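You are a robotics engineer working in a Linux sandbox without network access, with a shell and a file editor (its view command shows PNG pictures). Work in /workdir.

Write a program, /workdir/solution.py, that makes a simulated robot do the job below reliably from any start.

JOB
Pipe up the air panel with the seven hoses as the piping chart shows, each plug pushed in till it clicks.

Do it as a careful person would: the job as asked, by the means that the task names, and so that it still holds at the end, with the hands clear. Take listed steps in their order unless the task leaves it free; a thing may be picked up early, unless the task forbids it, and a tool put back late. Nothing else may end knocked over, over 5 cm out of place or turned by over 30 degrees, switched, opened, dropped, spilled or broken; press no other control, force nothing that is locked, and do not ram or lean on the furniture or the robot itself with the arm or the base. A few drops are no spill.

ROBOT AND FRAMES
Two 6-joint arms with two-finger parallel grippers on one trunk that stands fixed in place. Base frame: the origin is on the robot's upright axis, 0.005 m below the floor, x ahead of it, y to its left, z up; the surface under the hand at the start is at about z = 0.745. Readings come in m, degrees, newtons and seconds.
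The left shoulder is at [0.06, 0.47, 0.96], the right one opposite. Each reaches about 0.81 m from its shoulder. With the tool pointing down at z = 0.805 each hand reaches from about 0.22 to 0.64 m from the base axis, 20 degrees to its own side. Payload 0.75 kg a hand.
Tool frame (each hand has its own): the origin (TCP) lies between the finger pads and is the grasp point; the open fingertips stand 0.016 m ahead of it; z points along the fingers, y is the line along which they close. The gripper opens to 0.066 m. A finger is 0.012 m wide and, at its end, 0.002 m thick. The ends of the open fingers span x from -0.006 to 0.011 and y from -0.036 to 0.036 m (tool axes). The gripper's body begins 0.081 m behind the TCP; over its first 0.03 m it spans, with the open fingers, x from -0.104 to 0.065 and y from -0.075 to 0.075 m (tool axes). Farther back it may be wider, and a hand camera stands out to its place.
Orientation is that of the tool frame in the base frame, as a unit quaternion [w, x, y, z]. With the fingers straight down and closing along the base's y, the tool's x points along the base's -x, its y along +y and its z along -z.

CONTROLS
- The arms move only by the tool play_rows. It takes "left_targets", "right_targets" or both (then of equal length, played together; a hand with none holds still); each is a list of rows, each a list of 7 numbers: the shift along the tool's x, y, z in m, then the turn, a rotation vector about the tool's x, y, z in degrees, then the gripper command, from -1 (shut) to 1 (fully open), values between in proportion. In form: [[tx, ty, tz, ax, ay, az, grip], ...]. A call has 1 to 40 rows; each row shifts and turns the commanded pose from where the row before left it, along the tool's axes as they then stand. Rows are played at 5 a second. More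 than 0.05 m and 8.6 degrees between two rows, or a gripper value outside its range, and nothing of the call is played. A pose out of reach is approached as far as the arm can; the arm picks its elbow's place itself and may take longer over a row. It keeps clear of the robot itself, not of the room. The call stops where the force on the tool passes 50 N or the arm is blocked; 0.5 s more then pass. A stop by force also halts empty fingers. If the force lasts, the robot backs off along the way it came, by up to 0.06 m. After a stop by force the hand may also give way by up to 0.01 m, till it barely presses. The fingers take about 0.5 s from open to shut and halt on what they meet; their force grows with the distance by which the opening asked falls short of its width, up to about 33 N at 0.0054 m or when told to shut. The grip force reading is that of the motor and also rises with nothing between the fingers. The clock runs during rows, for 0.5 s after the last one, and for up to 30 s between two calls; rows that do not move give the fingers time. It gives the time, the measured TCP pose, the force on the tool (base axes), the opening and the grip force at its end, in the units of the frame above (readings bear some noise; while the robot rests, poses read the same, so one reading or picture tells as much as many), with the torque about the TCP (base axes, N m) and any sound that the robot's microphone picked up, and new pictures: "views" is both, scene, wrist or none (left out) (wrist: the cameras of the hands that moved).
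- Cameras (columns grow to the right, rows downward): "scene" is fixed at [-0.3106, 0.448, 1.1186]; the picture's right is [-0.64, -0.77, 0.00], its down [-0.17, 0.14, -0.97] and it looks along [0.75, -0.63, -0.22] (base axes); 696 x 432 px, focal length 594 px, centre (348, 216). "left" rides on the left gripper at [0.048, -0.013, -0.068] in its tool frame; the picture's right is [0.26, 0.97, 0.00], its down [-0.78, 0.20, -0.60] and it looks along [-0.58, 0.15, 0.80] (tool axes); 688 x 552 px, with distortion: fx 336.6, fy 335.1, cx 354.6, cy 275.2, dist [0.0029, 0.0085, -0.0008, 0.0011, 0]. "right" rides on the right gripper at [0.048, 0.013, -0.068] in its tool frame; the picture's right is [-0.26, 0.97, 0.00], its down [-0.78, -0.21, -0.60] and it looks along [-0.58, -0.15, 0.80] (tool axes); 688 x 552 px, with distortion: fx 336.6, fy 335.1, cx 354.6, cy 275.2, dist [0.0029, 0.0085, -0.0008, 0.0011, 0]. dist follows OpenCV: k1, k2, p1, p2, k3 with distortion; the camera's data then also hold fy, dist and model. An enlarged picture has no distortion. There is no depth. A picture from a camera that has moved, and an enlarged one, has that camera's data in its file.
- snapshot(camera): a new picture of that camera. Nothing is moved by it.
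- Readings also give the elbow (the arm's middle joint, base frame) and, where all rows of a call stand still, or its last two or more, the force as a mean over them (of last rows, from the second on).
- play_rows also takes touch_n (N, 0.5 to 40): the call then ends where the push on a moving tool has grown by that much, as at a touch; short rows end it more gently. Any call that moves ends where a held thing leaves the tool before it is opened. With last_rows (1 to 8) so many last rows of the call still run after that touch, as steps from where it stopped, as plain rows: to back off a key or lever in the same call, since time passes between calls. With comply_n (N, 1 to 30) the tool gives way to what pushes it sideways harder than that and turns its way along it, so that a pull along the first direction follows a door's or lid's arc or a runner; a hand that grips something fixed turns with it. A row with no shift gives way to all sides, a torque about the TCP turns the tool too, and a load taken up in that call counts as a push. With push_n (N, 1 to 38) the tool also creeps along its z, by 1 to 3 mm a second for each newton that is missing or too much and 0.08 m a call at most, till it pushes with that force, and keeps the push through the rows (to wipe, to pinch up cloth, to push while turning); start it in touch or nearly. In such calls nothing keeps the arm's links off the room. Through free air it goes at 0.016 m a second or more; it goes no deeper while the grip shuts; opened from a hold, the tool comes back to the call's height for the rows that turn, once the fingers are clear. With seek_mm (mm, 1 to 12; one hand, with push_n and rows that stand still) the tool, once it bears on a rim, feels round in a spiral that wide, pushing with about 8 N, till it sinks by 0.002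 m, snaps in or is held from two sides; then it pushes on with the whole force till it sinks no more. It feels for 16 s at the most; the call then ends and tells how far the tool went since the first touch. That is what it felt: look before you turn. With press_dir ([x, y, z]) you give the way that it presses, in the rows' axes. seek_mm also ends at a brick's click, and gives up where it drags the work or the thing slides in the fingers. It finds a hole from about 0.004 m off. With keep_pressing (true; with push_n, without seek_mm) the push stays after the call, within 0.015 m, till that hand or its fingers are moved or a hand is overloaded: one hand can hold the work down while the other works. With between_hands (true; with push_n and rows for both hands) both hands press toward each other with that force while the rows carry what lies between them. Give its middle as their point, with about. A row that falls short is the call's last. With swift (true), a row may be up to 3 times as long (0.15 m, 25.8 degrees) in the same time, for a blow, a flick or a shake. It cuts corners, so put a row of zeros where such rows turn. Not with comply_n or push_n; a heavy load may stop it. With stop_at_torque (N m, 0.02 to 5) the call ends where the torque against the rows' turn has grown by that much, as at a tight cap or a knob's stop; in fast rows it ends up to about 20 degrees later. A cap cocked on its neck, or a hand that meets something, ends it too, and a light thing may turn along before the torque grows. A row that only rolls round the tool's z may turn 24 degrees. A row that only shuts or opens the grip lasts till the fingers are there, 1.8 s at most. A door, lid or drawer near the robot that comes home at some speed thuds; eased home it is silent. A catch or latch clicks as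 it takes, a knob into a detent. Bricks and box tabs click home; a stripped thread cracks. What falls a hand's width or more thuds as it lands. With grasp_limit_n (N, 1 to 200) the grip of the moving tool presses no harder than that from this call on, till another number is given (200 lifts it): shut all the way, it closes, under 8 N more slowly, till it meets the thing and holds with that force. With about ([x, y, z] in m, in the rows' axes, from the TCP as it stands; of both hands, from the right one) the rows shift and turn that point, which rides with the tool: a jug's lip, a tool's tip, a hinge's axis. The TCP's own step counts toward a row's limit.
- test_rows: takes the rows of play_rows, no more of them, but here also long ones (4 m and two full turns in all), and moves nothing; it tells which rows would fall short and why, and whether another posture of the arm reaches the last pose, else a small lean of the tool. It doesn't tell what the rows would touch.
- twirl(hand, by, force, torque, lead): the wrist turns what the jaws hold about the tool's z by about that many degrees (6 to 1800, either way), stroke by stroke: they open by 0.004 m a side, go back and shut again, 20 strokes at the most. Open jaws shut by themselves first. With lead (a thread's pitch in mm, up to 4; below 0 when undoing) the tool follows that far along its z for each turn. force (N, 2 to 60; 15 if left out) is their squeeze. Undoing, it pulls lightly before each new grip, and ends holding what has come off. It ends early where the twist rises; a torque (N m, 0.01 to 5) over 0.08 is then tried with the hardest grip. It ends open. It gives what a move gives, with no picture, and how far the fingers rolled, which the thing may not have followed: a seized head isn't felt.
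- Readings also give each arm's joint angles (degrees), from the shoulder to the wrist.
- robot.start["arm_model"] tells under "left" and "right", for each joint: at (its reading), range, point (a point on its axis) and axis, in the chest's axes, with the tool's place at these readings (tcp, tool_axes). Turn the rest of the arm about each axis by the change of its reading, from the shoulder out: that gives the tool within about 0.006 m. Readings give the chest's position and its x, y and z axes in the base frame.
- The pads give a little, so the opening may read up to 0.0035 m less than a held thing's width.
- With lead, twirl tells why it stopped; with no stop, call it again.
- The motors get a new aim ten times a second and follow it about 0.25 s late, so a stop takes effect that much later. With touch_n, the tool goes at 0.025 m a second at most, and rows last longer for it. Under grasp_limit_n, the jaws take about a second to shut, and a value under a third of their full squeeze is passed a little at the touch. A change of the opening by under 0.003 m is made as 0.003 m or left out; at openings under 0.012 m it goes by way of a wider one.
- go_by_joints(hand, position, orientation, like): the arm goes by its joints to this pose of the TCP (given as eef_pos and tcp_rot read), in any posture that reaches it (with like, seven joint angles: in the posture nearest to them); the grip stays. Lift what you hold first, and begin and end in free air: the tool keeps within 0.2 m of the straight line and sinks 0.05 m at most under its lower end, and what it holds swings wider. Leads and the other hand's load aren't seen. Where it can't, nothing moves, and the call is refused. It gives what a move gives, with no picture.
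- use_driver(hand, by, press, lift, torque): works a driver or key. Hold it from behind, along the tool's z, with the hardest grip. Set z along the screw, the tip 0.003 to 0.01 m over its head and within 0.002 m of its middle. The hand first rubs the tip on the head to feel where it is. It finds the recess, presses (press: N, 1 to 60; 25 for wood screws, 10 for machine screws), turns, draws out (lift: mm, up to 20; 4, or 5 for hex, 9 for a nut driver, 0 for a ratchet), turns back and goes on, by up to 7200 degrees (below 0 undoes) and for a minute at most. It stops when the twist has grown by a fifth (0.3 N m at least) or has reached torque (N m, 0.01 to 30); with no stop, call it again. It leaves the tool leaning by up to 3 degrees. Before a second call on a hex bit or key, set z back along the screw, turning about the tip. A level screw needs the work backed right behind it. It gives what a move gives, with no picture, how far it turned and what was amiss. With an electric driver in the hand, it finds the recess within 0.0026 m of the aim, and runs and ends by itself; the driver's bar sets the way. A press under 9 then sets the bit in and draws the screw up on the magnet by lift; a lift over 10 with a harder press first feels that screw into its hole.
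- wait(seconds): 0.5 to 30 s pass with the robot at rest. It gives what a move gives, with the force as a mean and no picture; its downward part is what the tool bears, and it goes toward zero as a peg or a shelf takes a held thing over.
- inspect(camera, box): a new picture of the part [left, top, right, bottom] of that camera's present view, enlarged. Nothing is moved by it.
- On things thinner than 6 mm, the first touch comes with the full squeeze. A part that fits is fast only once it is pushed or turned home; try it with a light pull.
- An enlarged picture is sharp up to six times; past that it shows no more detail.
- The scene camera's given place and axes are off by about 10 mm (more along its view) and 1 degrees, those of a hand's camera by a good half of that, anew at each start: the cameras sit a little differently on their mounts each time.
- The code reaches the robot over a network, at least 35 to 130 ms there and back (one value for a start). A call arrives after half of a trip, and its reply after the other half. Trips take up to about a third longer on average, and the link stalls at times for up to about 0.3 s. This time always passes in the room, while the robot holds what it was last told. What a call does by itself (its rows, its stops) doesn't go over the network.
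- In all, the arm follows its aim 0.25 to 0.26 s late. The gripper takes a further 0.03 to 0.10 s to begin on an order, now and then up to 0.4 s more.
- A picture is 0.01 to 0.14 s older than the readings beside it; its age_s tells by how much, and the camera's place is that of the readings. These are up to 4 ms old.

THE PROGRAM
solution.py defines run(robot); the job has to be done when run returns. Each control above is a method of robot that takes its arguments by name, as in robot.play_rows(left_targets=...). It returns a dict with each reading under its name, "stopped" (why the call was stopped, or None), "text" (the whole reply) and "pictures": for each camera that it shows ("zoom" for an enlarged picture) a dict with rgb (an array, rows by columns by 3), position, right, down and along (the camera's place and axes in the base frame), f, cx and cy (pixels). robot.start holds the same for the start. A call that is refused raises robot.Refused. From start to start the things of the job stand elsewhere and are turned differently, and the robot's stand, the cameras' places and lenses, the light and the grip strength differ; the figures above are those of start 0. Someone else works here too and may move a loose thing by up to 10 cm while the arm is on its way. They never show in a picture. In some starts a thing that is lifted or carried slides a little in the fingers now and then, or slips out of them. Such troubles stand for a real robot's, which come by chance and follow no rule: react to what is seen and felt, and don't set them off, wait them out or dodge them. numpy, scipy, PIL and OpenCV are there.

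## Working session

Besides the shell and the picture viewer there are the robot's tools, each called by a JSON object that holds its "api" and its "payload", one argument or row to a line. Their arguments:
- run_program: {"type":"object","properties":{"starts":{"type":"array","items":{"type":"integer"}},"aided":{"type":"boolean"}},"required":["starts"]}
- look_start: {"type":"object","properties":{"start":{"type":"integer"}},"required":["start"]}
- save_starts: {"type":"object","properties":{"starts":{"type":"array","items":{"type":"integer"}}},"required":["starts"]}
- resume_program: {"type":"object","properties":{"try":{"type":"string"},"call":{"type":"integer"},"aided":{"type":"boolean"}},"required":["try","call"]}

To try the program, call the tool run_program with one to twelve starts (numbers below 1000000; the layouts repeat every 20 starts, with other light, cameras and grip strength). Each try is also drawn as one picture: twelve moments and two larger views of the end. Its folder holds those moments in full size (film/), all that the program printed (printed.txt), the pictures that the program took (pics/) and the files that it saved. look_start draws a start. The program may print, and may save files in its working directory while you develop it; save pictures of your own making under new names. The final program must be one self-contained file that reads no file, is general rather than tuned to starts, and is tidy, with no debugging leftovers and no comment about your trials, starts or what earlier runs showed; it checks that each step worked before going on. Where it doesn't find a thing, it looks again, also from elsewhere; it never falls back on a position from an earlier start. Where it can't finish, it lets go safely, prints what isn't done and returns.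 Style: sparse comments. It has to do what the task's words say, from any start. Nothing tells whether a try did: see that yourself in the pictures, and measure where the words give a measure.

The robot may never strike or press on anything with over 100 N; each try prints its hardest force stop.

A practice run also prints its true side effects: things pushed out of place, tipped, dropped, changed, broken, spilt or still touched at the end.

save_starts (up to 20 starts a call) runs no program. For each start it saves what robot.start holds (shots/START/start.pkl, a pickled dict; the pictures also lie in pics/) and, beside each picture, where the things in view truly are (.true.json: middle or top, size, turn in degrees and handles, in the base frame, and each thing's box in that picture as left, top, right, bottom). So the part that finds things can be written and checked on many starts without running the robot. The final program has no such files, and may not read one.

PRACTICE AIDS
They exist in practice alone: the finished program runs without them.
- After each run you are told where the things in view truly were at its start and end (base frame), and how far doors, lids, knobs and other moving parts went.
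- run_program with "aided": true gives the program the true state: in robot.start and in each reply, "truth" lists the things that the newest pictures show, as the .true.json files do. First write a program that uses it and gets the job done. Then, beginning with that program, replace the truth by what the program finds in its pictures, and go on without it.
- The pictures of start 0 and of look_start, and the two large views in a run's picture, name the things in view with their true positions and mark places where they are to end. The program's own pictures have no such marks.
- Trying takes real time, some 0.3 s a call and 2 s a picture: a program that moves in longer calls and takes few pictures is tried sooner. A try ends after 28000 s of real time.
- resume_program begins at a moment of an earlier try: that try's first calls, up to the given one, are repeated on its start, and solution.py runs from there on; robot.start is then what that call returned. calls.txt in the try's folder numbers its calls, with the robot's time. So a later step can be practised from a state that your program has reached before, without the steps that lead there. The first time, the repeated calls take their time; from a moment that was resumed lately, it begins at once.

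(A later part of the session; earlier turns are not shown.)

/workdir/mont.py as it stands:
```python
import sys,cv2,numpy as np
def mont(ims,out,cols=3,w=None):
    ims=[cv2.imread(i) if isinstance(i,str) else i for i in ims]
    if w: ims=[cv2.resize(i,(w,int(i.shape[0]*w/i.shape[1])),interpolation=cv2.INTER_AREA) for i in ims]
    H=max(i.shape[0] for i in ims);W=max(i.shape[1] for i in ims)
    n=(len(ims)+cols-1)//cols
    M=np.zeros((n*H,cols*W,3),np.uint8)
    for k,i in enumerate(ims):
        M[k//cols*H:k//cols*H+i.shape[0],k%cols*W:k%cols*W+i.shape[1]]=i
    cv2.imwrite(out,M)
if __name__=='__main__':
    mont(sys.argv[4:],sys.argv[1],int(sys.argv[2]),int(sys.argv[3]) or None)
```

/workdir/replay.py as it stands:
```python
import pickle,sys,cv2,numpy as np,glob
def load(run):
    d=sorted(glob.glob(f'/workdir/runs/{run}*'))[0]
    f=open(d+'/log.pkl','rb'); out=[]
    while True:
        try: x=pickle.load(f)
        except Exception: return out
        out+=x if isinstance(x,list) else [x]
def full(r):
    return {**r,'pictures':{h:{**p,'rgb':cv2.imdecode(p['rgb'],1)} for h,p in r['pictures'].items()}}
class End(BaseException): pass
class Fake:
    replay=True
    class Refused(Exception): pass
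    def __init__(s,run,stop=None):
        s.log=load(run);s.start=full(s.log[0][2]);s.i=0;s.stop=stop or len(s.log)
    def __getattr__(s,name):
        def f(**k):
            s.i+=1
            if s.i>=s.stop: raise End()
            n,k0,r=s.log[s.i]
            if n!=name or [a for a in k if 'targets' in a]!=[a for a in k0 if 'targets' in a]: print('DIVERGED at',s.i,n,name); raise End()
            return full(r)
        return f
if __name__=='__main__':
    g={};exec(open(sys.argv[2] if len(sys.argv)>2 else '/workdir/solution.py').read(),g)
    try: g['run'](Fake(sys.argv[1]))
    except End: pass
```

```bash
cd /workdir/src && cat g_plan.py h_hand.py
```

```text
Shift = namedtuple("Shift", "arm plug point R radius target turned height")
Connect = namedtuple("Connect", "arm plug port pitch roll opening")
CARRY, DRAG = 0.085, 0.034


def grip_point(centre, R, radius):
    """TCP place for taking a lying round thing as deep as the table allows."""
    p = centre - R @ [1 * MM, 0, 12 * MM]
    lowest = p[..., 2] + (R[..., 2, :] @ fingers(2 * radius).reshape(-1, 3).T).min(-1)
    return p + R[..., 2] * (np.maximum(0, centre[..., 2] - radius - lowest) / R[..., 2, 2])[..., None]


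def usual_roll(arm, point):
    return -arm.side * np.clip(30 - 90 * point[1] * arm.side, 0, 30)


def reach_cost(arm, p, R):
    room = arm.chain.solve(p, R)[1]
    return np.where(room > 0.06, (np.maximum(0, 0.35 - room) / 0.25) ** 2, np.inf)


def ramp(value, start, full):
    return np.clip((value - start) / (full - start), 0, 1)


class Reach:
    """What it costs each arm to take a plug from the table and to push it into a port."""

    PITCHES, ROLLS = np.array([10, 15, 20, 25, 30]), np.array([0, -8, 8, -15, 15])
    HAND = np.vstack([*fingers(0.024), *([x, y, -0.081] for x in (-0.03, 0.065) for y in (-0.075, 0.075)), [0.07, 0, -0.05]])
    FIRST, CELL, COUNT = np.array([0.2, -0.76, -np.pi]), np.array([0.03, 0.04, np.pi / 9]), (16, 39, 19)

    def __init__(self, arms, table):
        self.arms, self.table, self.panel, self.failed = arms, table, table.panel, []
        self.pushes = {(arm, port): self.push_costs(arm, port) for arm in arms for port in PARTNER}
        x, y, angle = (self.FIRST + self.CELL * np.argwhere(np.ones(self.COUNT))).T
        centres = np.c_[x, y, np.full(len(x), self.panel.table + SLEEVE_R)]
        self.chart = {arm: self.grip_costs(arm, centres, tool_axes(np.degrees(angle), 17), SLEEVE_R).clip(0, 9).reshape(self.COUNT)
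                      for arm in arms}

    def push_costs(self, arm, port):
        point = self.table.seat(port)
        pitch, roll = grid(self.PITCHES, -arm.side * np.arange(0, 41, 8))
        R = tool_axes(np.degrees(self.panel.yaw), pitch, roll)
        cost = reach_cost(arm, point - 0.012 * R[..., 2], R) + ((roll - usual_roll(arm, point)) / 15) ** 2
        lever = abs(np.cross(point - arm.chain.shoulder, self.panel.inward)[2])
        return cost.reshape(len(self.PITCHES), -1).min(1) + (max(0, lever - 0.4) / 0.07) ** 2

    def push(self, arm, port):
        return self.pushes[arm, port] + 1.5 * min(2, self.failed.count((arm, port)))

    def grip_costs(self, arm, centre, R, radius):
        p = grip_point(centre, R, radius)
        x, y, z = np.moveaxis(self.panel.local(p[..., None, :] + self.HAND @ np.swapaxes(R, -1, -2)), -1, 0)
        hits = (x > -0.022) & (y < 0.06) & (y > -0.76) & (z < np.where(y > -0.03, 0.05, 0.02))
        at_trunk = np.minimum(norm(p[..., :2]), norm((p - 0.1 * R[..., 2])[..., :2])) < 0.265
        return np.where(hits.any(-1) | at_trunk, np.inf, reach_cost(arm, p, R))

    def way(self, plug, port):
        """The best way to take a plug to a port: (cost, arm, pitch, roll)."""
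        pitch, roll = grid(self.PITCHES, self.ROLLS)
        R, ways = tool_axes(np.degrees(plug.angle), pitch, roll), []
        for arm in self.arms:
            cost = (np.repeat(self.push(arm, port), len(self.ROLLS)) + self.grip_costs(arm, plug.centre, R, SLEEVE_R)
                    + (roll / 11) ** 2 + ((pitch - 15) / 14) ** 2)
            ways.append((cost.min(), arm, pitch[cost.argmin()], roll[cost.argmin()]))
        return min(ways, key=lambda way: way[0])

    def estimate(self, places, angles, port):
        """The same roughly, for many places; where no arm can do it, nearer to the port is better."""
        cells = ((np.c_[places, wrap(angles)] - self.FIRST) / self.CELL).T
        cost = np.min([ndi.map_coordinates(self.chart[arm], cells, order=1, cval=9) + self.push(arm, port).min()
                       for arm in self.arms], axis=0)
        return 0.3 * np.minimum(cost, 7) + ramp(cost, 4.5, 7) * (3 + 25 * norm(places - self.table.seat(port)[:2]))


class Planner:
    """Chooses the next step. A hose is laid only over hoses that it won't trap, and a plug is carried
    only where its hose won't hook another; till then hoses are shifted on the table."""

    def __init__(self, arms, table):
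        self.arms, self.table, self.panel, self.reach = arms, table, table.panel, Reach(arms, table)
        self.tried, self.shifts = [], 0
        self.loops = {}
        for colour, a, b in CHART:
            self.loops[a] = self.loops[b] = table.outline(table.loop(colour, (a, b)))

    def failures(self, point):
        return sum(norm(spot[:2] - point[:2]) < 0.015 for spot in self.tried)

    def assign(self):
        """Give each unfinished hose its ports, so that it will lie without a twist."""
        hoses = [hose for hose in self.table.hoses if hose.free]
        vacant = [(colour, pair) for colour, *pair in CHART if not any(port in self.table.filled for port in pair)]
        for hose in sorted(hoses, key=lambda hose: -hose.line[:, 1].mean()):
            a, b = (end.port for end in hose.ends)
            if len(hose.free) == 2:
                pair = vacant.pop([colour for colour, _ in vacant].index(hose.colour))[1]
                hose.ports = pair if hose.turning(self.panel.yaw) > 0 else pair[::-1]
            else:
                hose.ports = [PARTNER[b], b] if a is None else [a, PARTNER[a]]
        return hoses

    def snag(self, hose, lines, outline, margin, crossings=None):
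        """How badly a hose in these courses is held under another that one of its plugs has to cross."""
        part = np.linspace(0, 1, Hose.POINTS)
        depth = np.min([np.abs(part + k) for k in hose.free], axis=0)
        gaps = self.table.sample(outline, lines, 1.0)
        if crossings is not None and len(hose.free) == 1:
            gaps[..., depth > depth[crossings].max() + 0.05] = 1.0
        routes = [lines[..., k, None, :] * part[:, None] + self.table.seat(hose.ports[k])[:2] * (1 - part[:, None])
                  for k in hose.free]
        crossed = np.abs(self.table.sample(outline, np.concatenate(routes, -2), 1.0)).min(-1) < margin
        touching = np.abs(gaps) < margin
        return (crossed & touching.any(-1)) * (3.5 + 3 * (touching * depth).max(-1) + 6 * (gaps < margin).mean(-1))

    def badness(self, hose, lines, angles, snares, room, stuck):
        """How ill a hose in these courses lies for being plugged in."""
        table, local = self.table, self.panel.local(lines)
        cost = sum(weight * self.snag(hose, lines, *snare) for weight, *snare in snares)
        cost = cost + 4 * (table.sample(room, lines, 1.0) < 7 * MM).mean(-1) + 25 * np.maximum(0, -0.33 - local[..., 0].min(-1))
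        for k in hose.free:
            place, (x, y) = lines[:, k], local[:, k].T
            rest = lines[:, :-12] if k else lines[:, 12:]
            gap = np.minimum(table.sample(room, place), norm(rest - place[:, None]).min(-1) - 3 * MM)
            outside = np.maximum.reduce([0 * x, -0.28 - x, y - 0.16, -0.82 - y, np.abs(place[:, 1]) - 0.66])
            cost = (cost + 4 * ramp(gap, 0.028, 0.012) + 3 * ramp(x, -0.085, -0.04) + 200 * outside
                    + self.reach.estimate(place, angles[k], hose.ports[k])
                    + 5 * (k in stuck) * ramp(norm(place - hose.line[k]), 0.04, 0.01))
        return cost

    def holds(self, hose):
        """The best place for each arm to take hold of each part of a hose: (cost, index, arm, point, R, radius)."""
        table, last, places, best = self.table, Hose.POINTS - 1, [], {}
        for k in hose.free:
            plug = hose.ends[k]
            places += [(abs(d) * 60, -k * last, plug.along(d), plug.angle, SLEEVE_R)
                       for d in (0, -7 * MM, 7 * MM) if plug.score]
        for i in range(3 if 0 in hose.free else 15, last - (2 if -1 in hose.free else 14)):
            point, angle = np.r_[hose.line[i], self.panel.table + HOSE_R], bearing(hose.line[i + 1] - hose.line[i - 1])
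            if self.panel.local(point)[0] > -0.315 and table.sample(table.scores[COLOURS.index(hose.colour)], point[None]) > 0.3:
                places += [(0.7, i, point, angle + turn, HOSE_R) for turn in (0, np.pi)]
        pitch, roll = grid([0, 10, 20, 30], [0, -8, 8])
        for cost, i, point, angle, radius in places:
            inner = radius / MM + 3.5
            cost += (12 * table.crowding(point, angle, inner, inner + 5) + 3 * self.failures(point)
                     + 1.5 * table.crowding(point, angle, inner + 6, inner + 12))
            R = tool_axes(np.degrees(angle), pitch, roll)
            for arm in self.arms:
                costs = cost + self.reach.grip_costs(arm, point, R, radius) + (pitch / 25) ** 2 + (roll / 10) ** 2
                part = arm, i if radius > HOSE_R else -1 - i // 6
                if costs.min() < best.get(part, (np.inf,))[0]:
                    best[part] = costs.min(), i, arm, point, R[costs.argmin()], radius
        return best.values()

    @staticmethod
    def dragged(hose, i, travel):
        """Roughly the courses of a hose after one of its points has been moved, and the strain on it."""
        lines, strain = hose.line + travel[:, None], np.zeros(len(travel))
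        for k, side in ((0, np.arange(i, -1, -1)), (-1, np.arange(i, Hose.POINTS))):
            length, chord = hose.length * (len(side) - 1) / (Hose.POINTS - 1), norm(hose.line[i] - hose.line[k])
            if length:
                span = hose.line[i] + travel - hose.line[k]
                excess = np.maximum(0, norm(span) - max(chord, min(0.95 * length, 0.1 + 0.33 * length)))
                follow = unit(span) * excess[:, None] * (k in hose.free)
                lines[:, side] += np.linspace(0, 1, len(side))[:, None] * (follow - travel)[:, None]
                strain += 20 * np.maximum(0, travel @ unit(hose.line[side[:8][-1]] - hose.line[i]) - 0.4 * norm(travel))
                strain += 400 * np.maximum(0, norm(span) - max(chord, 0.8 * length)) * (k not in hose.free)
        return lines, strain

    def shift(self, hose, snares, stuck):
        """The move that most betters how a hose lies, and by how much it does."""
        table, room, found = self.table, self.table.room(hose), []
        travel = np.transpose(grid(*[np.arange(-0.3, 0.301, 0.015)] * 2))
        travel = travel[(norm(travel) > 0.025) & (norm(travel) < 0.31)]
        for cost, i, arm, point, R, radius in self.holds(hose):
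            lines, strain = self.dragged(hose, i, travel)
            angles = [bearing(lines[:, 0] - lines[:, 2]), bearing(lines[:, -1] - lines[:, -3])]
            plug, turned = None, R
            if radius > HOSE_R:
                plug, angles[i > 0] = hose.ends[i > 0], np.full(len(travel), self.panel.yaw)
                turned = rot(UP * (self.panel.yaw - plug.angle)) @ R
            targets = point + np.c_[travel, np.zeros(len(travel))]
            routes = point[:2] + np.linspace(0, 1, 30)[:, None, None] * travel
            blocked = table.sample(room, routes).min(0) < radius + 5 * MM
            after = self.badness(hose, lines, angles, snares, room, stuck)
            for other in hose.covers:
                after = after + 6 * (np.abs(table.sample(table.outline(other.line), routes, 1.0)).min(0) < 6 * MM)
            total = (after + cost + strain + 7 * norm(travel) + (0.5 if plug else 3) * blocked
                     + 3 * ramp(table.sample(room, targets), 0.02, 0.01)
                     + 200 * np.maximum(0, np.abs(self.panel.local(targets)[:, 0] + 0.21) - 0.14)
                     + self.reach.grip_costs(arm, targets, np.tile(turned, (len(targets), 1, 1)), radius))
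            k = total.argmin()
            found.append((total[k], after[k] + 0.5 * cost,
                          Shift(arm, plug, point, R, radius, targets[k], turned, CARRY if blocked[k] else DRAG)))
            GUESS[total[k]] = lines[k]  # dbg
        total, after, move = min(found, key=lambda f: f[0], default=(np.inf, 0, None))
        now = self.badness(hose, hose.line[None], [np.array([end.angle]) for end in hose.ends], snares, room, stuck)[0]
        note('  consider', hose.colour, hose.ports, 'now %.1f after %.1f total %.1f' % (now, after, total)); GUESS['best'] = GUESS.get(total)  # dbg
        return (move, now - after) if np.isfinite(total) else (None, -np.inf)

    def connection(self, hose, k):
        """The step that plugs in one end as it lies, and its cost; None if the fingers can't get at it."""
        table, plug, port = self.table, hose.ends[k], hose.ports[k]
        cost, arm, pitch, roll = self.reach.way(plug, port)
        near, wide = (table.crowding(plug.centre, plug.angle, *strip) for strip in ((10, 14), (15, 19)))
        if not plug.score or near > 0.4 or cost > 7:
            return None
        cost = 0.3 * cost + 3 * near + 0.5 * wide + 2 * self.failures(plug.centre)
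        if len(hose.free) == 2:
            here, mate, seat = self.panel.local(np.array([plug.centre, hose.ends[-1 - k].centre, table.seat(port)]))
            cost += 2 * ramp((mate[1] - seat[1]) * np.sign(port - PARTNER[port]), 0.035, -0.01)
            cost += 0.8 * ramp(mate[0] + 0.5 * (seat[0] - here[0]), -0.08, -0.03)
        return cost, Connect(arm, plug, port, pitch, roll, 0.025 if wide < 0.3 else 0.021)

    def choose(self):
        """The hose to work on and the next step, or None."""
        hoses, options = self.assign(), []
        snares = {hose: {other: (1, self.table.outline(other.line), 0.012, at) for other, at in hose.covers.items()}
                  for hose in hoses}
        caught = {hose: {other: self.snag(hose, hose.line, *snare[1:]) for other, snare in snares[hose].items()}
                  for hose in hoses}
        harm = {(a, b): self.snag(b, b.line, self.loops[a.ports[0]], 0.016) * (len(a.free) == 2)
                for a, b in itertools.permutations(hoses, 2)}
        before = {(a, b): harm[a, b] + caught[a].get(b, 0) + 6 * (len(a.free) > len(b.free)) for a, b in harm}
        orders = sorted(((sum(before[pair] for pair in itertools.combinations(order, 2)), order)
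                         for order in itertools.permutations(hoses)), key=lambda o: o[0])
        for hose in hoses:
            base = next(cost for cost, order in orders if order[0] is hose) - orders[0][0]
            base += 12 * ramp(hose.sure, 10, 0) * (len(hose.free) == 1)
            trouble = sum(caught[hose].values()) + sum(harm[hose, other] for other in hoses if other is not hose)
            steps = {k: self.connection(hose, k) for k in hose.free}
            options += [(base + trouble + step[0], hose, step[1]) for step in steps.values() if step]
            stuck = [k for k in hose.free if not steps[k] or self.failures(hose.ends[k].centre)]
            base += 2.5 + 1.2 * self.shifts
            if stuck or any(caught[hose].values()):
                spent = sum(norm(hose.line - spot[:2]).min() < 0.015 for spot in self.tried)
                options.append((base + 0.5 + 0.7 * spent, hose, (list(snares[hose].values()), stuck)))
            ahead = 1, self.loops[hose.ports[0]], 0.022
            options += [(base, other, ([ahead, *snares[other].values()], [])) for other in hoses if harm.get((hose, other))]
        options.sort(key=lambda o: o[0])
        note('  order', [h.ports for h in orders[0][1]], 'options', [(round(float(o[0]), 1), o[2].port if isinstance(o[2], Connect) else o[1].ports) for o in options[:5]])  # dbg
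        for _, hose, step in options:
            if not isinstance(step, Connect):
                later = [(0.3, self.loops[other.ports[0]], 0.018) for other in orders[0][1][:orders[0][1].index(hose)]]
                stuck = step[1]
                step, gain = self.shift(hose, step[0] + later, stuck)
                if gain < (-8 if stuck else 0.7):
                    continue
            self.shifts = 0 if isinstance(step, Connect) else self.shifts + 1
            return hose, step
        return None


class Trouble(Exception):
    """A step has not worked; the hand is to let go and the table to be looked at again."""


def need(ok, what):
    if not ok:
        raise Trouble(what)


class Hand:
    """What one arm does with plugs and hoses."""

    def __init__(self, arm, panel):
        self.arm, self.panel = arm, panel

    def go_over(self, p, R):
        arm = self.arm
        arm.other.park()
        arm.set_opening(0.03)
        need(arm.move(p - 0.1 * R[:, 2] + 0.025 * UP, R), "can't get there")
        need(arm.move(p + 0.048 * UP, R, 0.7, views="wrist"), "can't get over it")
        return arm.view()

    def measure_loose(self, plug, R):
        """Look closely at a lying plug: its middle and its heading."""
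        view = self.arm.zoom(self.go_over(grip_point(plug.centre, R, SLEEVE_R), R), plug.centre, 3)
        centre, axis, quality = fit_sleeve(view, plug.colour, plug.centre, rot(UP * plug.angle),
                                           np.array([0.005, 0.005, 0.003, 0.03, 0.15]), self.panel.scale, 5 * MM)
        note('  loose', (centre - plug.centre) * 1000, 'turn', round(np.degrees(wrap(np.arctan2(axis[1], axis[0]) - plug.angle)), 1), 'tilt', round(axis[2] * 57, 1), 'q', round(quality, 2)); draw(view, 'a')  # dbg
        need(quality > 0.5 and norm((centre - plug.centre)[:2]) < 9 * MM, "the plug isn't where it was")
        return centre, np.arctan2(axis[1], axis[0])

    def measure_hose(self, colour, point, R):
        """Look closely at a hose: where its middle lies across its run."""
        view = self.go_over(grip_point(point, R, HOSE_R), R)
        along, across = np.linspace(-4, 4, 9), np.arange(-9, 9.1, 0.5)
        spots = laid_out(patch(along, across), point, bearing(R[:, 1]) + np.pi / 2)
        spots = np.c_[spots, np.full(len(spots), point[2])].reshape(len(across), -1, 3)
        score = colour_scores(view.rgb, np.percentile(view.rgb, 75, axis=(0, 1)))[COLOURS.index(colour)]
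        profile = ndi.gaussian_filter1d(sample(score, view.project(spots)).mean(1), 3) * (1 - (across / 16) ** 2)
        note('  hose', across[profile.argmax()], profile.max().round(2), end=' ')  # dbg
        need(profile.max() > 0.15, "the hose isn't where it was")
        return spots[profile.argmax()].mean(0)

    def close(self, least, most):
        self.arm.set_opening(0)
        need(self.arm.send([self.arm.cmd]), "stopped while gripping")
        note('  width', self.arm.opening, self.arm.reply[self.arm.name + '_grasp_force'])  # dbg
        need(least <= self.arm.opening < most, "the fingers don't hold the right thing")

    def seize(self, point, R, radius, opening):
        arm, p = self.arm, grip_point(point, R, radius)
        arm.set_opening(opening)
        need(arm.approach(p + 0.012 * UP, R, -UP, within=1.3 * MM), "can't come down on it")
        beyond = (0.5 if radius > HOSE_R else 2.5) * MM
        for _ in range(2):
            need(arm.advance(p - arm.pose()[0] - beyond * UP), "something is in the way")
            note('  down', (arm.pose()[0] - p) * 1000, end=' ')  # dbg
            if arm.pose()[0][2] - p[2] < 1 * MM - 0.4 * beyond:
                break
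        self.close(max(1 * MM, 2 * radius - 4.5 * MM), 2 * radius + 1.5 * MM)

    def measure_held(self, colour, hold):
        """Where the plug sits in the fingers: its middle and axis in tool axes, and the picture used."""
        arm = self.arm
        p, R = arm.pose()
        centre, axis = p + R @ hold[0], R @ hold[1]
        view = arm.zoom(arm.view(), centre + 6 * MM * axis, 3)
        frame = np.array([axis, R[:, 1], np.cross(axis, R[:, 1])]).T
        for search in (4 * MM, 9 * MM):
            c, a, quality = fit_sleeve(view, colour, centre, frame, np.array([0.004, 0.0002, 0.002, 0.08, 0.005]),
                                       self.panel.scale, search)
            if quality > 0.5:
                break
        hold = R.T @ (c - p), R.T @ a
        note('  hold', hold[0] * 1000, 'pitch', np.degrees(np.arctan2(hold[1][2], -hold[1][0])).round(1), 'q', round(quality, 2), arm.opening); draw(view, 'h')  # dbg
        need(quality > 0.4 and arm.opening > 9 * MM, "the plug isn't seen in the fingers")
        need(-9 * MM < hold[0][0] < 8 * MM and hold[0][2] < 15.5 * MM, "the plug has slid in the fingers")
        return hold, view

    def carry(self, p, R, height):
        """Take what is held over to a pose, so high above the table, and let it down there."""
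        arm, level = self.arm, self.panel.table + height
        here, axes = arm.pose()
        if here[2] < level - 5 * MM:
            need(arm.move(np.r_[here[:2], level], axes, 0.4), "stopped while lifting")
        need(arm.move(np.r_[p[:2], level], R, 0.45, straight=True), "stopped on the way")
        need(arm.move(p, R, 0.3), "stopped while lowering")

    def let_go(self):
        arm = self.arm
        arm.set_opening(max(0.013, arm.opening + 9 * MM) if arm.grip == -1 else arm.opening)
        arm.send([arm.cmd, arm.cmd])
        p, R = arm.pose()
        arm.move(p + max(0.03, self.panel.table + 0.09 - p[2]) * unit(UP - R[:, 2]), R, 0.5)

    def shift(self, colour, move):
        """Take a hose or its plug to another place on the table."""
        if move.plug:
            point = move.point + self.measure_loose(move.plug, move.R)[0] - move.plug.centre
        else:
            point = self.measure_hose(colour, move.point, move.R)
        self.seize(point, move.R, move.radius, 2 * move.radius + 8.5 * MM)
        self.carry(grip_point(move.target, move.turned, move.radius) + 3 * MM * UP, move.turned, move.height)
        self.let_go()

    def connect(self, plug, port, pitch, roll, opening):
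        """Put a plug into a port; True if it clicked."""
        arm = self.arm
        centre, angle = self.measure_loose(plug, tool_axes(np.degrees(plug.angle), pitch, roll))
        R = tool_axes(np.degrees(angle), pitch, roll)
        self.seize(centre, R, SLEEVE_R * self.panel.scale, opening)
        p, R = arm.pose()
        hold = R.T @ (centre - p) * [1, 0, 1], unit(R.T @ heading(angle) * [1, 0, 1])
        try:
            need(arm.move(np.r_[p[:2], self.panel.table + CARRY], R, 0.4, views="wrist"), "stopped while lifting")
            insertion = Insertion(self, plug.colour, port, self.measure_held(plug.colour, hold)[0])
            insertion.enter()
        except Trouble:
            if arm.opening > 9 * MM:
                here, axes = arm.pose()
                arm.move(here - max(0, self.panel.local(here)[0] + 0.07) * self.panel.inward, axes, 0.3)
                self.carry(p + 3 * MM * UP, R, CARRY)
            raise
        insertion.push(28)
        self.let_go()
        return arm.clicked

    def press_home(self, colour, port):
        """Push a plug that sits short in its port with the fingers behind its sleeve; True if it clicked."""
        arm, panel = self.arm, self.panel
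        axis = unit(np.array([-1, 0, 0.39]))
        insertion = Insertion(self, colour, port, (np.array([-3.3, 0, 12.2]) * MM + SLEEVE_HALF * panel.scale * axis, axis))
        centre = insertion.mouth + (8 * MM - STEM_END * panel.scale) * panel.inward
        view = arm.zoom(self.go_over(*insertion.pose(0.02, (0, -0.01))), centre, 3)
        seen, _, quality = fit_sleeve(view, colour, centre, insertion.axes, np.array([0.004, 0.002, 0.001, 0.02, 0.02]),
                                      panel.scale, 5 * MM)
        depth, *offset = (seen - centre) @ insertion.axes + [8 * MM, 0, 0]
        note('  sits', depth * 1000, np.array(offset) * 1000, round(quality, 2), insertion.roll); draw(view, 's')  # dbg
        need(quality > 0.4, "the plug isn't seen in its port")
        arm.set_opening(0.02)
        need(arm.move(*insertion.pose(depth - 6 * MM, (offset[0], 0.02)), 0.4), "can't get over the plug")
        need(arm.approach(*insertion.pose(depth - 2 * MM, offset), panel.inward, 5 * MM, 0.9 * MM), "can't get behind the sleeve")
        self.close(3.5 * MM, 2 * SLEEVE_R + 1.5 * MM)
        insertion.push(36)
        self.let_go()
        return arm.clicked
```

```bash
cd /workdir/src && cat i_ins.py j_job.py dev.py y_dbg.py y_map.py
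```

```text
class Insertion:
    """Brings a held plug to its port, finds the bore and pushes till it clicks.
    hold is the plug's middle and axis in tool axes."""

    AIMS = np.array([(0, 0.5), (0, 1), (0, -1), (1.6, 0.7), (-1.6, 0.7), (0, 2.6)]) * MM
    WIGGLE = [(0, 1), (0, 3.5), (-3, 1.5), (0, -1.5), (3, 1.5), (0, 5)]
    WAIST_TORQUE = 9.2

    def __init__(self, hand, colour, port, hold):
        self.hand, self.arm, self.panel = hand, hand.arm, hand.panel
        self.colour, self.port, self.hold = colour, port, hold
        self.axes, self.mouth = rot(UP * self.panel.yaw), self.panel.mouth(port)
        self.arm.clicked, self.roll, self.aside = False, 0.0, 0.0
        self.choose_roll()

    def tip(self):
        """The stem's end against the mouth: depth, across and up."""
        p, R = self.arm.pose()
        return (p + R @ (self.hold[0] + self.hold[1] * STEM_END * self.panel.scale) - self.mouth) @ self.axes

    def pose(self, depth, offset=(0, 0)):
        centre, axis = self.hold
        across = unit(np.array([0, 1.0, 0]) - axis * axis[1])
        R = self.axes @ rot([np.radians(self.roll), 0, 0]) @ np.array([axis, across, np.cross(axis, across)])
        return self.mouth + self.axes @ [depth - STEM_END * self.panel.scale, *offset] - R @ centre, R

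    def choose_roll(self):
        costs = {}
        for self.roll in -self.arm.side * np.arange(0.0, 43, 6):
            costs[self.roll] = (reach_cost(self.arm, *self.pose(0.014))
                                + ((self.roll - usual_roll(self.arm, self.mouth)) / 15) ** 2)
        self.roll = min(costs, key=costs.get)
        need(np.isfinite(costs[self.roll]) and 0 < self.hold[1][2] < 0.65, "the plug sits askew in the fingers")

    def aim(self):
        """Measure plug and bore in one picture; gives the line of sight to the bore.
        If a finger hides the bore, the next look is from farther aside."""
        arm, inward = self.arm, self.panel.inward
        need(arm.approach(*self.pose(-9 * MM, (self.aside, 0)), inward, within=2.5 * MM, views="wrist"),
             "can't get before the port")
        self.hold, view = self.hand.measure_held(self.colour, self.hold)
        seen = fit_bore(view, self.mouth, inward, self.panel.scale)
        note('  roll', self.roll, 'bore', None if seen is None else (seen - self.panel.mouth(self.port)) @ self.axes * 1000); draw(view, 'b')  # dbg
        if seen is None:
            self.aside = -10 * MM * arm.side - self.aside
        else:
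            self.mouth = seen
        self.choose_roll()
        return unit(self.mouth - view.eye)

    def press(self, force, depth, offset):
        """Command as far beyond a pose as the joints give under this force (port axes). Where the
        first joint would give too much, it is eased by leaning on the bore's wall."""
        arm, point = self.arm, self.mouth + 4 * MM * self.panel.inward
        levers = np.cross(point - arm.chain.shoulder, self.axes.T)[:, 2]
        excess = levers @ force - np.clip(levers @ force, -self.WAIST_TORQUE, self.WAIST_TORQUE)
        bend = arm.bend(self.axes @ (force - np.array([0, excess / levers[1], 0])), point)
        goal = arm.goal(*self.pose(depth, offset))
        done = goal is not None and arm.send(arm.sweep(goal + arm.lead * [0, 1, 1, 1, 1, 1] + bend, 0.35))
        note('   F', force[0], self.tip() * 1000, force[1:], round(excess, 1), arm.reply[arm.name + '_force'], 'click' * arm.clicked, (arm.reply['stopped'] or '')[25:80])  # dbg
        return done

    def ease(self):
        self.arm.send(self.arm.sweep(self.arm.q, 0.6))

    def try_bore(self, aim):
        arm = self.arm
        need(arm.approach(*self.pose(-1.5 * MM, aim), self.panel.inward, 6 * MM), "can't line the plug up")
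        note('  peck', aim * 1000, self.tip() * 1000, end=' ')  # dbg
        need(arm.advance(self.panel.inward * (5 * MM - self.tip()[0]), 4), "stopped at the port")
        touch = self.tip()
        note(touch * 1000)  # dbg
        depths = [touch[0]]
        for force in (7, 11, 13):
            need(self.press([force, 0, 1], depths[-1] + 1 * MM, touch[1:]), "stopped at the port")
            depths.append(self.tip()[0])
            if depths[-1] < 2.3 * MM or norm(self.tip()[1:]) > 3.4 * MM:
                break
            if depths[-1] > min(5.3 * MM, depths[1] + 1.1 * MM):
                return True
        return arm.clicked

    def enter(self):
        self.hand.carry(*self.pose(-0.022), CARRY)
        for aim in self.AIMS:
            sight = self.aim()
            if self.try_bore(aim):
                return
            # The touch on the ring tells how far along the line of sight the mouth lies.
            if norm(self.tip()[1:]) < 3 * MM:
                self.mouth = self.mouth + sight * np.clip(self.tip()[0] - 1.3 * MM, -2 * MM, 2 * MM)
            self.ease()
            need(self.arm.move(*self.pose(-7 * MM, self.tip()[1:]), 0.2), "lost the plug at the port")
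        raise Trouble("the plug doesn't find the bore")

    def push(self, most):
        """Push ever harder, wiggling so that the stem can't bind, till it clicks or the fingers slide."""
        offset = self.tip()[1:]
        for force, wiggle in zip([11, 14, *range(16, most)], itertools.cycle(self.WIGGLE)):
            tip = self.tip()
            slid = tip[0] > 0.0175 or norm(tip[1:] - offset) > 3.5 * MM
            if self.arm.clicked or slid or not self.press([force, *wiggle], min(tip[0] + 2 * MM, 0.014), offset):
                break
        self.ease()


class Job:
    def __init__(self, arms, panel, survey):
        self.arms, self.panel, self.table = arms, panel, Table(panel)
        self.table.take(survey)
        self.planner, self.stale = Planner(arms, self.table), set()
        self.clicked, self.presses = set(), []
        self.disturb(panel.mouth(0), panel.mouth(13), by=0.08)
        self.stale -= set(survey)

    def disturb(self, *points, by=0.02):
        """Mark the stretch of table round these points to be looked at again."""
        y = np.concatenate([np.atleast_2d(p)[:, 1] for p in points])
        self.stale |= {station for station in STATIONS if y.min() - by - 0.085 < station < y.max() + by + 0.085}

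    def look(self, everywhere=False, x=LOOKOUTS[0]):
        table = self.table
        if everywhere:
            self.disturb(self.panel.mouth(0), self.panel.mouth(13), by=0.16)
        table.take(overlook(self.arms, self.stale, x))
        self.stale = set()
        for port in [port for port in table.filled if not table.shows_plug(port)]:
            note('GONE', port)  # dbg
            del table.filled[port]
            self.clicked.discard(port)
        if not table.identify() and not everywhere:
            self.look(True)

    def seated(self, port):
        return port in self.clicked and not self.table.stands_out(port)

    def press_home(self, port):
        reach = self.planner.reach
        arm = min(self.arms, key=lambda arm: reach.push(arm, port)[2])
        note('STEP', STEPS[0], ROBOT.t, 'call', ROBOT.n, 'press', port, arm.name, 'AGAIN' * (port in self.clicked))  # dbg
        reach.failed.append((arm, port))
        self.presses.append(port)
        self.disturb(self.table.seat(port))
        if Hand(arm, self.panel).press_home(self.table.filled[port], port):
            self.clicked.add(port)

    def do(self, hose, step):
        hand, tried = Hand(step.arm, self.panel), self.planner.tried
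        show(self, hose, step)  # dbg
        if isinstance(step, Shift):
            self.disturb(hose.line, step.target)
            tried.append(step.point)
            hand.shift(hose.colour, step)
            return
        self.disturb(hose.line, self.table.seat(step.port))
        tried.append(step.plug.centre)
        if hand.connect(*step[1:]):
            self.clicked.add(step.port)
        self.table.filled[step.port] = hose.colour
        step.plug.centre = self.table.in_port(step.port).centre
        del tried[-1], tried[:2]

    def clear_hands(self):
        for arm in self.arms:
            place = arm.pose()[0]
            if place[2] < self.panel.table + 0.12:
                self.disturb(place, by=0.1)
                Hand(arm, self.panel).let_go()

    def run(self):
        idle = 0
        for _ in range(90):
            self.look(idle or len(self.table.filled) == len(PORTS), LOOKOUTS[idle])
            snap(self)  # dbg
            if all(self.seated(port) for port in PARTNER):
                return
            short = [port for port in self.table.filled if not self.seated(port) and self.presses.count(port) < 5]
            choice = None if short else self.planner.choose()
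            idle = 0 if short or choice else idle + 1
            try:
                if short:
                    self.press_home(short[0])
                elif choice:
                    self.do(*choice)
                elif idle == len(LOOKOUTS):
                    return
            except Trouble as trouble:
                print(f"Trying again: {trouble}")
                note('TROUBLE', trouble, [(a.reply['stopped'] or '')[25:90] for a in self.arms])  # dbg
                self.clear_hands()


def main(robot):
    arms = [Arm(robot, "left"), Arm(robot, "right")]
    arms[0].other, arms[1].other = arms[::-1]
    panel, job = Panel(arms), None
    survey = calibrate(arms, panel)
    note('panel', panel.par * [1000, 1000, 1000, 57.3, 100])  # dbg
    if survey:
        job = Job(arms, panel, survey)
        job.run()
    for arm in arms:
        arm.park()
    for colour, a, b in CHART:
        if not (job and job.seated(a) and job.seated(b)):
            print(f"Not done: the {colour} hose from {PORTS[a]} to {PORTS[b]}")


import pickle, traceback, time
np.set_printoptions(suppress=True, linewidth=220, precision=2)


class Logged:
    def __init__(s, robot):
        s._r = robot; s.start = robot.start; s.Refused = robot.Refused; s.t = 0; s.n = 0; s.put('start', {}, robot.start)

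    def put(s, name, k, r):
        if type(s._r).__name__ == 'Fake': return
        r = {**r, 'pictures': {h: {**p, 'rgb': cv2.imencode('.png', p['rgb'], [cv2.IMWRITE_PNG_COMPRESSION, 1])[1]} for h, p in r.get('pictures', {}).items()}}
        with open('log.pkl', 'ab') as f: pickle.dump((name, k, r), f)

    def __getattr__(s, name):
        def f(**k):
            r = getattr(s._r, name)(**k)
            s.put(name, k, r); s.n += 1
            s.t = r.get('time_s', s.t)
            return r
        return f


def run(robot):
    global ROBOT
    ROBOT = robot = Logged(robot)
    t = time.time()
    try:
        main(robot)
    except Exception:
        print(traceback.format_exc())
    import resource
    note('END real', round(time.time() - t), 'MB', resource.getrusage(0).ru_maxrss // 1000)


STEPS, GUESS = [0, 0], {}
def note(*a, **k):
    with open('dbg.txt', 'a') as f: print(*a, **k, file=f)
def draw(view, name):
    if not hasattr(view, 'dbg'): return
    im = view.rgb[..., ::-1].copy()
    for u in view.dbg[0]: cv2.circle(im, tuple(np.clip(u, -999, 9999).round().astype(int)), 1, (0, 0, 255), -1)
    for u in view.dbg[1]: cv2.circle(im, tuple(np.clip(u, -999, 9999).round().astype(int)), 1, (0, 255, 0), -1)
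    STEPS[1] += 1
    cv2.imwrite('d%02d_%d%s.jpg' % (STEPS[0], STEPS[1], name), im)
def snap(job):
    STEPS[0] += 1; STEPS[1] = 0; GUESS.clear()
    cv2.imwrite('map%02d.png' % STEPS[0], map_picture(job.table))
def show(job, hose, step):
    cv2.imwrite('map%02d.png' % STEPS[0], map_picture(job.table, step))
    head = 'STEP %d %.0f call %d' % (STEPS[0], ROBOT.t, ROBOT.n)
    if isinstance(step, Shift):
        note(head, 'shift', hose.colour, hose.ports, step.arm.name, 'plug' if step.plug else 'hose', (step.point[:2] * 1000).round(), '->', (step.target[:2] * 1000).round(), step.height)
    else:
        note(head, 'connect', hose.colour, (step.plug.centre[:2] * 1000).round(), round(np.degrees(step.plug.angle)), 'to', step.port, step.arm.name, step.pitch, step.roll, 'sure %.0f' % min(99, hose.sure))


def map_picture(T, step=None):
    pal = np.float32([[255, 90, 0], [0, 200, 220], [0, 0, 255], [0, 200, 0]])
    im = 235 + (np.moveaxis(T.scores, 0, -1)[..., None] * (pal - 235)).sum(2)
    im[~T.seen] = 150
    im = np.uint8(np.clip(im, 0, 255))[::-1, ::-1].copy()
    def px(p): c = (np.asarray(p)[..., :2] - T.corner[:2]) / MM; return np.int32(np.round((np.array(T.SHAPE) - 1 - c)[..., ::-1]))
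    for c, *pair in CHART:
        for p in pair: cv2.putText(im, str(p), tuple(px(T.panel.mouth(p) + [.016, .006, 0])), 0, .5, pal[COLOURS.index(c)].tolist(), 2)
    for h in T.hoses:
        cv2.polylines(im, [px(h.course)], False, (0, 0, 0), 1)
        if h.free:
            for at in h.covers.values():
                for i in set(at): cv2.circle(im, tuple(px(h.line[i])), 6, (0, 0, 0), 1)
        for k in h.free:
            e = h.ends[k]
            cv2.arrowedLine(im, tuple(px(e.along(-.012))), tuple(px(e.along(.025))), (255, 0, 255), 1)
            cv2.putText(im, (str(h.ports[k]) if h.ports else '') + ('?%.1f' % e.score if e.score < .8 else ''), tuple(px(e.along(.028))), 0, .45, (0, 0, 0), 1)
    if isinstance(step, Shift):
        cv2.arrowedLine(im, tuple(px(step.point)), tuple(px(step.target)), (200, 0, 200), 2)
        cv2.polylines(im, [px(GUESS['best'])], False, (200, 120, 200), 1)
    elif step: cv2.arrowedLine(im, tuple(px(step.plug.centre)), tuple(px(T.seat(step.port))), (60, 60, 60), 2)
    return im
```

```bash
cd /workdir && cat sm.sh steps.sh st.sh; ls runs | tail -12; sh st.sh 021_start15 11 dbg.txt | cut -c1-200; sh st.sh 021_start15 12 dbg.txt | cut -c1-200
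```

```text
for d in runs/$1_start*; do f=$d/dbg.txt; echo "${d#runs/}: shifts $(grep -c '^STEP.*shift' $f) connects $(grep -c '^STEP.*connect' $f) press $(grep -c '^STEP.*press' $f) clicks $(grep -c click $f) pecks $(grep -c peck $f) $(grep -h END $f)"; grep -E '^(STEP|TROUBLE|GONE)' $f | sed -E 's/ +/ /g; s/\[ /[/g; s/STEP //; s/ sure 99//; s/ [0-9.]+ call / c/' | awk '/AGAIN/{print "   "$0} /^(TROUBLE|GONE)/{print "   "p" => "$0} {p=$0}' | sed "s/\['', ''\]//" | cut -c1-170; done
grep -E '^(STEP|TROUBLE|GONE)' runs/$1/dbg.txt | sed -E 's/ +/ /g; s/\[ /[/g; s/STEP //; s/ sure 99//; s/ [0-9.]+ call / c/' | cut -c1-90 | awk -v a=${2:-0} -v b=${3:-99} '$1+0>0{n=$1} n>=a&&n<=b'
# usage: st.sh run step
awk -v n="$2" '/^STEP/{p=($2==n)} /options/{p=0} p' runs/$1/${3:-printed.txt} | sed -E 's/ +/ /g; s/\[ /[/g' | cut -c1-150
020_start7
020_start8
020_start9
021_start12
021_start14
021_start15
021_start16
021_start17
021_start18
021_start19
021_start20
021_start22
STEP 11 433 call 245 connect yellow [517. 366.] 35 to 2 left 30 -8 sure 77
 loose [-3.48 -2.96 -0.44] turn -1.1 tilt -0.0 q 0.98
TROUBLE something is in the way ['nd): the force on the tool passed its limit at 52 N (the readings', '']
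STEP 12 457 call 256 connect yellow [517. 366.] 35 to 2 left 30 -8 sure 77
 loose [-3.34 -2.78 -0.74] turn -1.1 tilt -0.0 q 0.98
 down [4.78 6.88 5.8 ] down [5.75 7.53 3.66] width 0.0117 25.7
 hold [8.82 -0.11 9.42] pitch 32.3 q 0.87 0.0117
TROUBLE the plug has slid in the fingers ['', '']
```

```bash
cd /workdir && cat maps.py pics.py calls.py ends.py ed.py
```

```text
import sys,cv2,glob,numpy as np
from mont import mont
d=sorted(glob.glob(f'runs/{sys.argv[1]}*'))[0]; x0,x1=map(int,sys.argv[2].split(':'))
ims=[]
for n in sys.argv[4:]:
    im=cv2.imread(f'{d}/map{int(n):02d}.png')[20:400,x0:x1].copy(); cv2.putText(im,n,(5,20),0,.7,(0,0,0),2); im[:,-1]=0; im[-1]=0; ims.append(im)
mont(ims,'/tmp/m.png',int(sys.argv[3]))
import sys,pickle,glob,cv2
from mont import mont
ims=[]
for spec in sys.argv[3:]:
    run,a,b=spec.split(':')
    from replay import load; log=load(run)
    for i in range(int(a),int(b)):
        for h,p in log[i][2]['pictures'].items():
            if h=='zoom': continue
            im=cv2.imdecode(p['rgb'],1)[...,::-1].copy(); cv2.putText(im,f'{i}{h[0]}',(5,30),0,1,(255,0,255),2); ims.append(im)
print(len(ims)); mont(ims,'/tmp/m.png',int(sys.argv[1]),int(sys.argv[2]))
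import sys,pickle,glob,numpy as np
from replay import load; log=load(sys.argv[1])
h=sys.argv[2]
for i in range(int(sys.argv[3]),int(sys.argv[4])):
    n,k,r=log[i]
    if 'time_s' not in r or h+'_eef_pos' not in r: print(i,n); continue
    print(i,r['time_s'],len(k.get(h+'_targets',[])),r[h+'_eef_pos'],r[h+'_force'],r[h+'_moment'],r[h+'_gripper_width'],r[h+'_grasp_force'],[l for l in r['text'].splitlines() if l.startswith('heard')],(r['stopped'] or '')[30:90])
import sys,glob,cv2
from mont import mont
ims=[]
for d in sorted(glob.glob(f'runs/{sys.argv[1]}_*')):
    im=cv2.imread(sorted(glob.glob(d+'/map*.png'))[-1])[20:310,230:990].copy(); cv2.putText(im,d[9:],(5,280),0,.7,(0,0,0),2); im[:,-1]=0; im[-1]=0; ims.append(im)
mont(ims,'/tmp/m.png',3,600)
def sub(f,a,b):
    f='/workdir/src/'+f+'.py'; s=open(f).read(); assert s.count(a)==1,(f,a,s.count(a)); open(f,'w').write(s.replace(a,b))
```

```bash
cd /workdir && python calls.py 021_start15 left 245 266; python pics.py 2 688 021_start15:245:266; cp /tmp/m.png /tmp/a.png; python maps.py 021_start15 230:700 3 9 10 11 12 13 14; sh steps.sh 021_start15
```

```text
245 432.9 6 [0.3378, 0.189, 0.9559] [-3.4, 2.2, -0.4] [0.04, -0.02, -0.04] 0.0659 0.1 [] 
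246 439.0 15 [0.4635, 0.3478, 0.8706] [3.3, -2.0, -1.0] [0.03, 0.0, -0.01] 0.03 0.1 [] 
247 440.6 5 [0.5121, 0.3664, 0.8037] [-2.4, 1.1, 1.3] [0.0, 0.03, 0.0] 0.03 0.0 [] 
248 inspect
249 443.3 9 [0.5083, 0.3642, 0.772] [-8.4, 3.2, 8.7] [-0.23, -0.04, -0.21] 0.0242 0.0 [] 
250 445.5 8 [0.5076, 0.365, 0.7702] [-12.0, 4.2, 12.3] [-0.37, 0.01, -0.32] 0.0234 0.1 [] 
251 447.0 3 [0.5074, 0.3662, 0.7694] [-6.5, 2.3, 4.2] [-0.08, 0.02, -0.21] 0.0238 0.0 [] the force on the tool passed its limit at 52 N (the readings
252 448.0 2 [0.5078, 0.3657, 0.7695] [-5.4, 1.3, 2.0] [-0.08, -0.01, -0.18] 0.0226 0.1 [] 
253 449.6 5 [0.4903, 0.3575, 0.8243] [2.2, 0.5, -2.2] [-0.01, 0.0, -0.02] 0.0234 0.0 [] 
254 453.6 17 [0.3439, 0.4686, 0.9596] [-0.3, 0.1, -1.4] [0.03, -0.03, 0.02] 0.0659 0.0 [] 
255 455.5 6 [0.3409, 0.3278, 0.9552] [-2.9, 1.0, 0.0] [0.01, 0.02, -0.05] 0.0659 0.1 [] 
256 457.3 6 [0.3378, 0.189, 0.9577] [-3.3, 2.4, -1.6] [-0.03, -0.03, -0.05] 0.0659 0.0 [] 
257 463.7 15 [0.4636, 0.3478, 0.871] [3.1, -2.5, -1.2] [0.02, 0.04, -0.01] 0.03 0.0 [] 
258 465.3 5 [0.5116, 0.3667, 0.8051] [-2.7, 1.2, 1.3] [-0.02, 0.0, 0.03] 0.03 0.0 [] 
259 inspect
260 467.9 9 [0.5084, 0.3656, 0.7706] [-5.7, 4.9, 7.3] [-0.16, -0.01, -0.16] 0.0242 0.0 [] 
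261 469.2 3 [0.5126, 0.3724, 0.7628] [-9.2, 7.9, 17.2] [-0.53, 0.0, -0.23] 0.0234 0.0 [] 
262 470.5 3 [0.5136, 0.3732, 0.7607] [-10.8, 9.9, 21.5] [-0.94, -0.05, -0.44] 0.0226 0.1 [] 
263 471.6 1 [0.5126, 0.3686, 0.7584] [-3.5, 6.5, 15.9] [0.08, 0.08, -0.05] 0.0117 25.7 [] 
264 473.6 7 [0.5122, 0.3633, 0.8239] [0.8, 0.1, -2.6] [0.0, -0.07, 0.01] 0.0117 25.7 [] 
265 inspect
7
1 c37 connect blue [383. 302.] -10 to 0 left 10 0 sure 80
2 c63 press 0 left 
3 c76 connect blue [402. 277.] -55 to 1 left 10 0
4 c103 press 1 left 
5 c117 connect blue [443. 152.] 20 to 3 left 15 0
6 c144 press 3 left 
7 c157 connect blue [426. 103.] -60 to 8 left 15 0
8 c188 press 8 left 
9 c202 connect yellow [510. 279.] 0 to 4 left 15 0 sure 76
10 c229 press 4 left 
11 c245 connect yellow [517. 366.] 35 to 2 left 30 -8 sure 77
TROUBLE something is in the way ['nd): the force on the tool passed its limit at 52 N (the
12 c256 connect yellow [517. 366.] 35 to 2 left 30 -8 sure 77
TROUBLE the plug has slid in the fingers ['', '']
13 c273 shift yellow [2, 4] left hose [452. 346.] -> [392. 331.] 0.034
14 c286 connect yellow [480. 355.] 50 to 2 left 15 0 sure 51
15 c314 press 2 left 
16 c325 connect yellow [525. 192.] -20 to 5 left 15 0
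17 c350 connect yellow [526. 221.] 15 to 6 left 15 0
TROUBLE the plug isn't seen in the fingers ['', '']
18 c366 connect yellow [527. 220.] 15 to 6 left 15 0
19 c392 connect yellow [480. -35.] 0 to 9 left 25 -8
20 c426 connect yellow [476. -39.] -45 to 7 left 20 0
21 c453 press 7 left 
22 c471 connect green [446. 11.] 10 to 13 right 20 0
23 c500 connect green [442. 23.] 85 to 11 right 25 0
24 c528 connect red [530. -231.] 40 to 10 right 20 0
25 c555 connect red [535. -198.] -45 to 12 right 20 0
```

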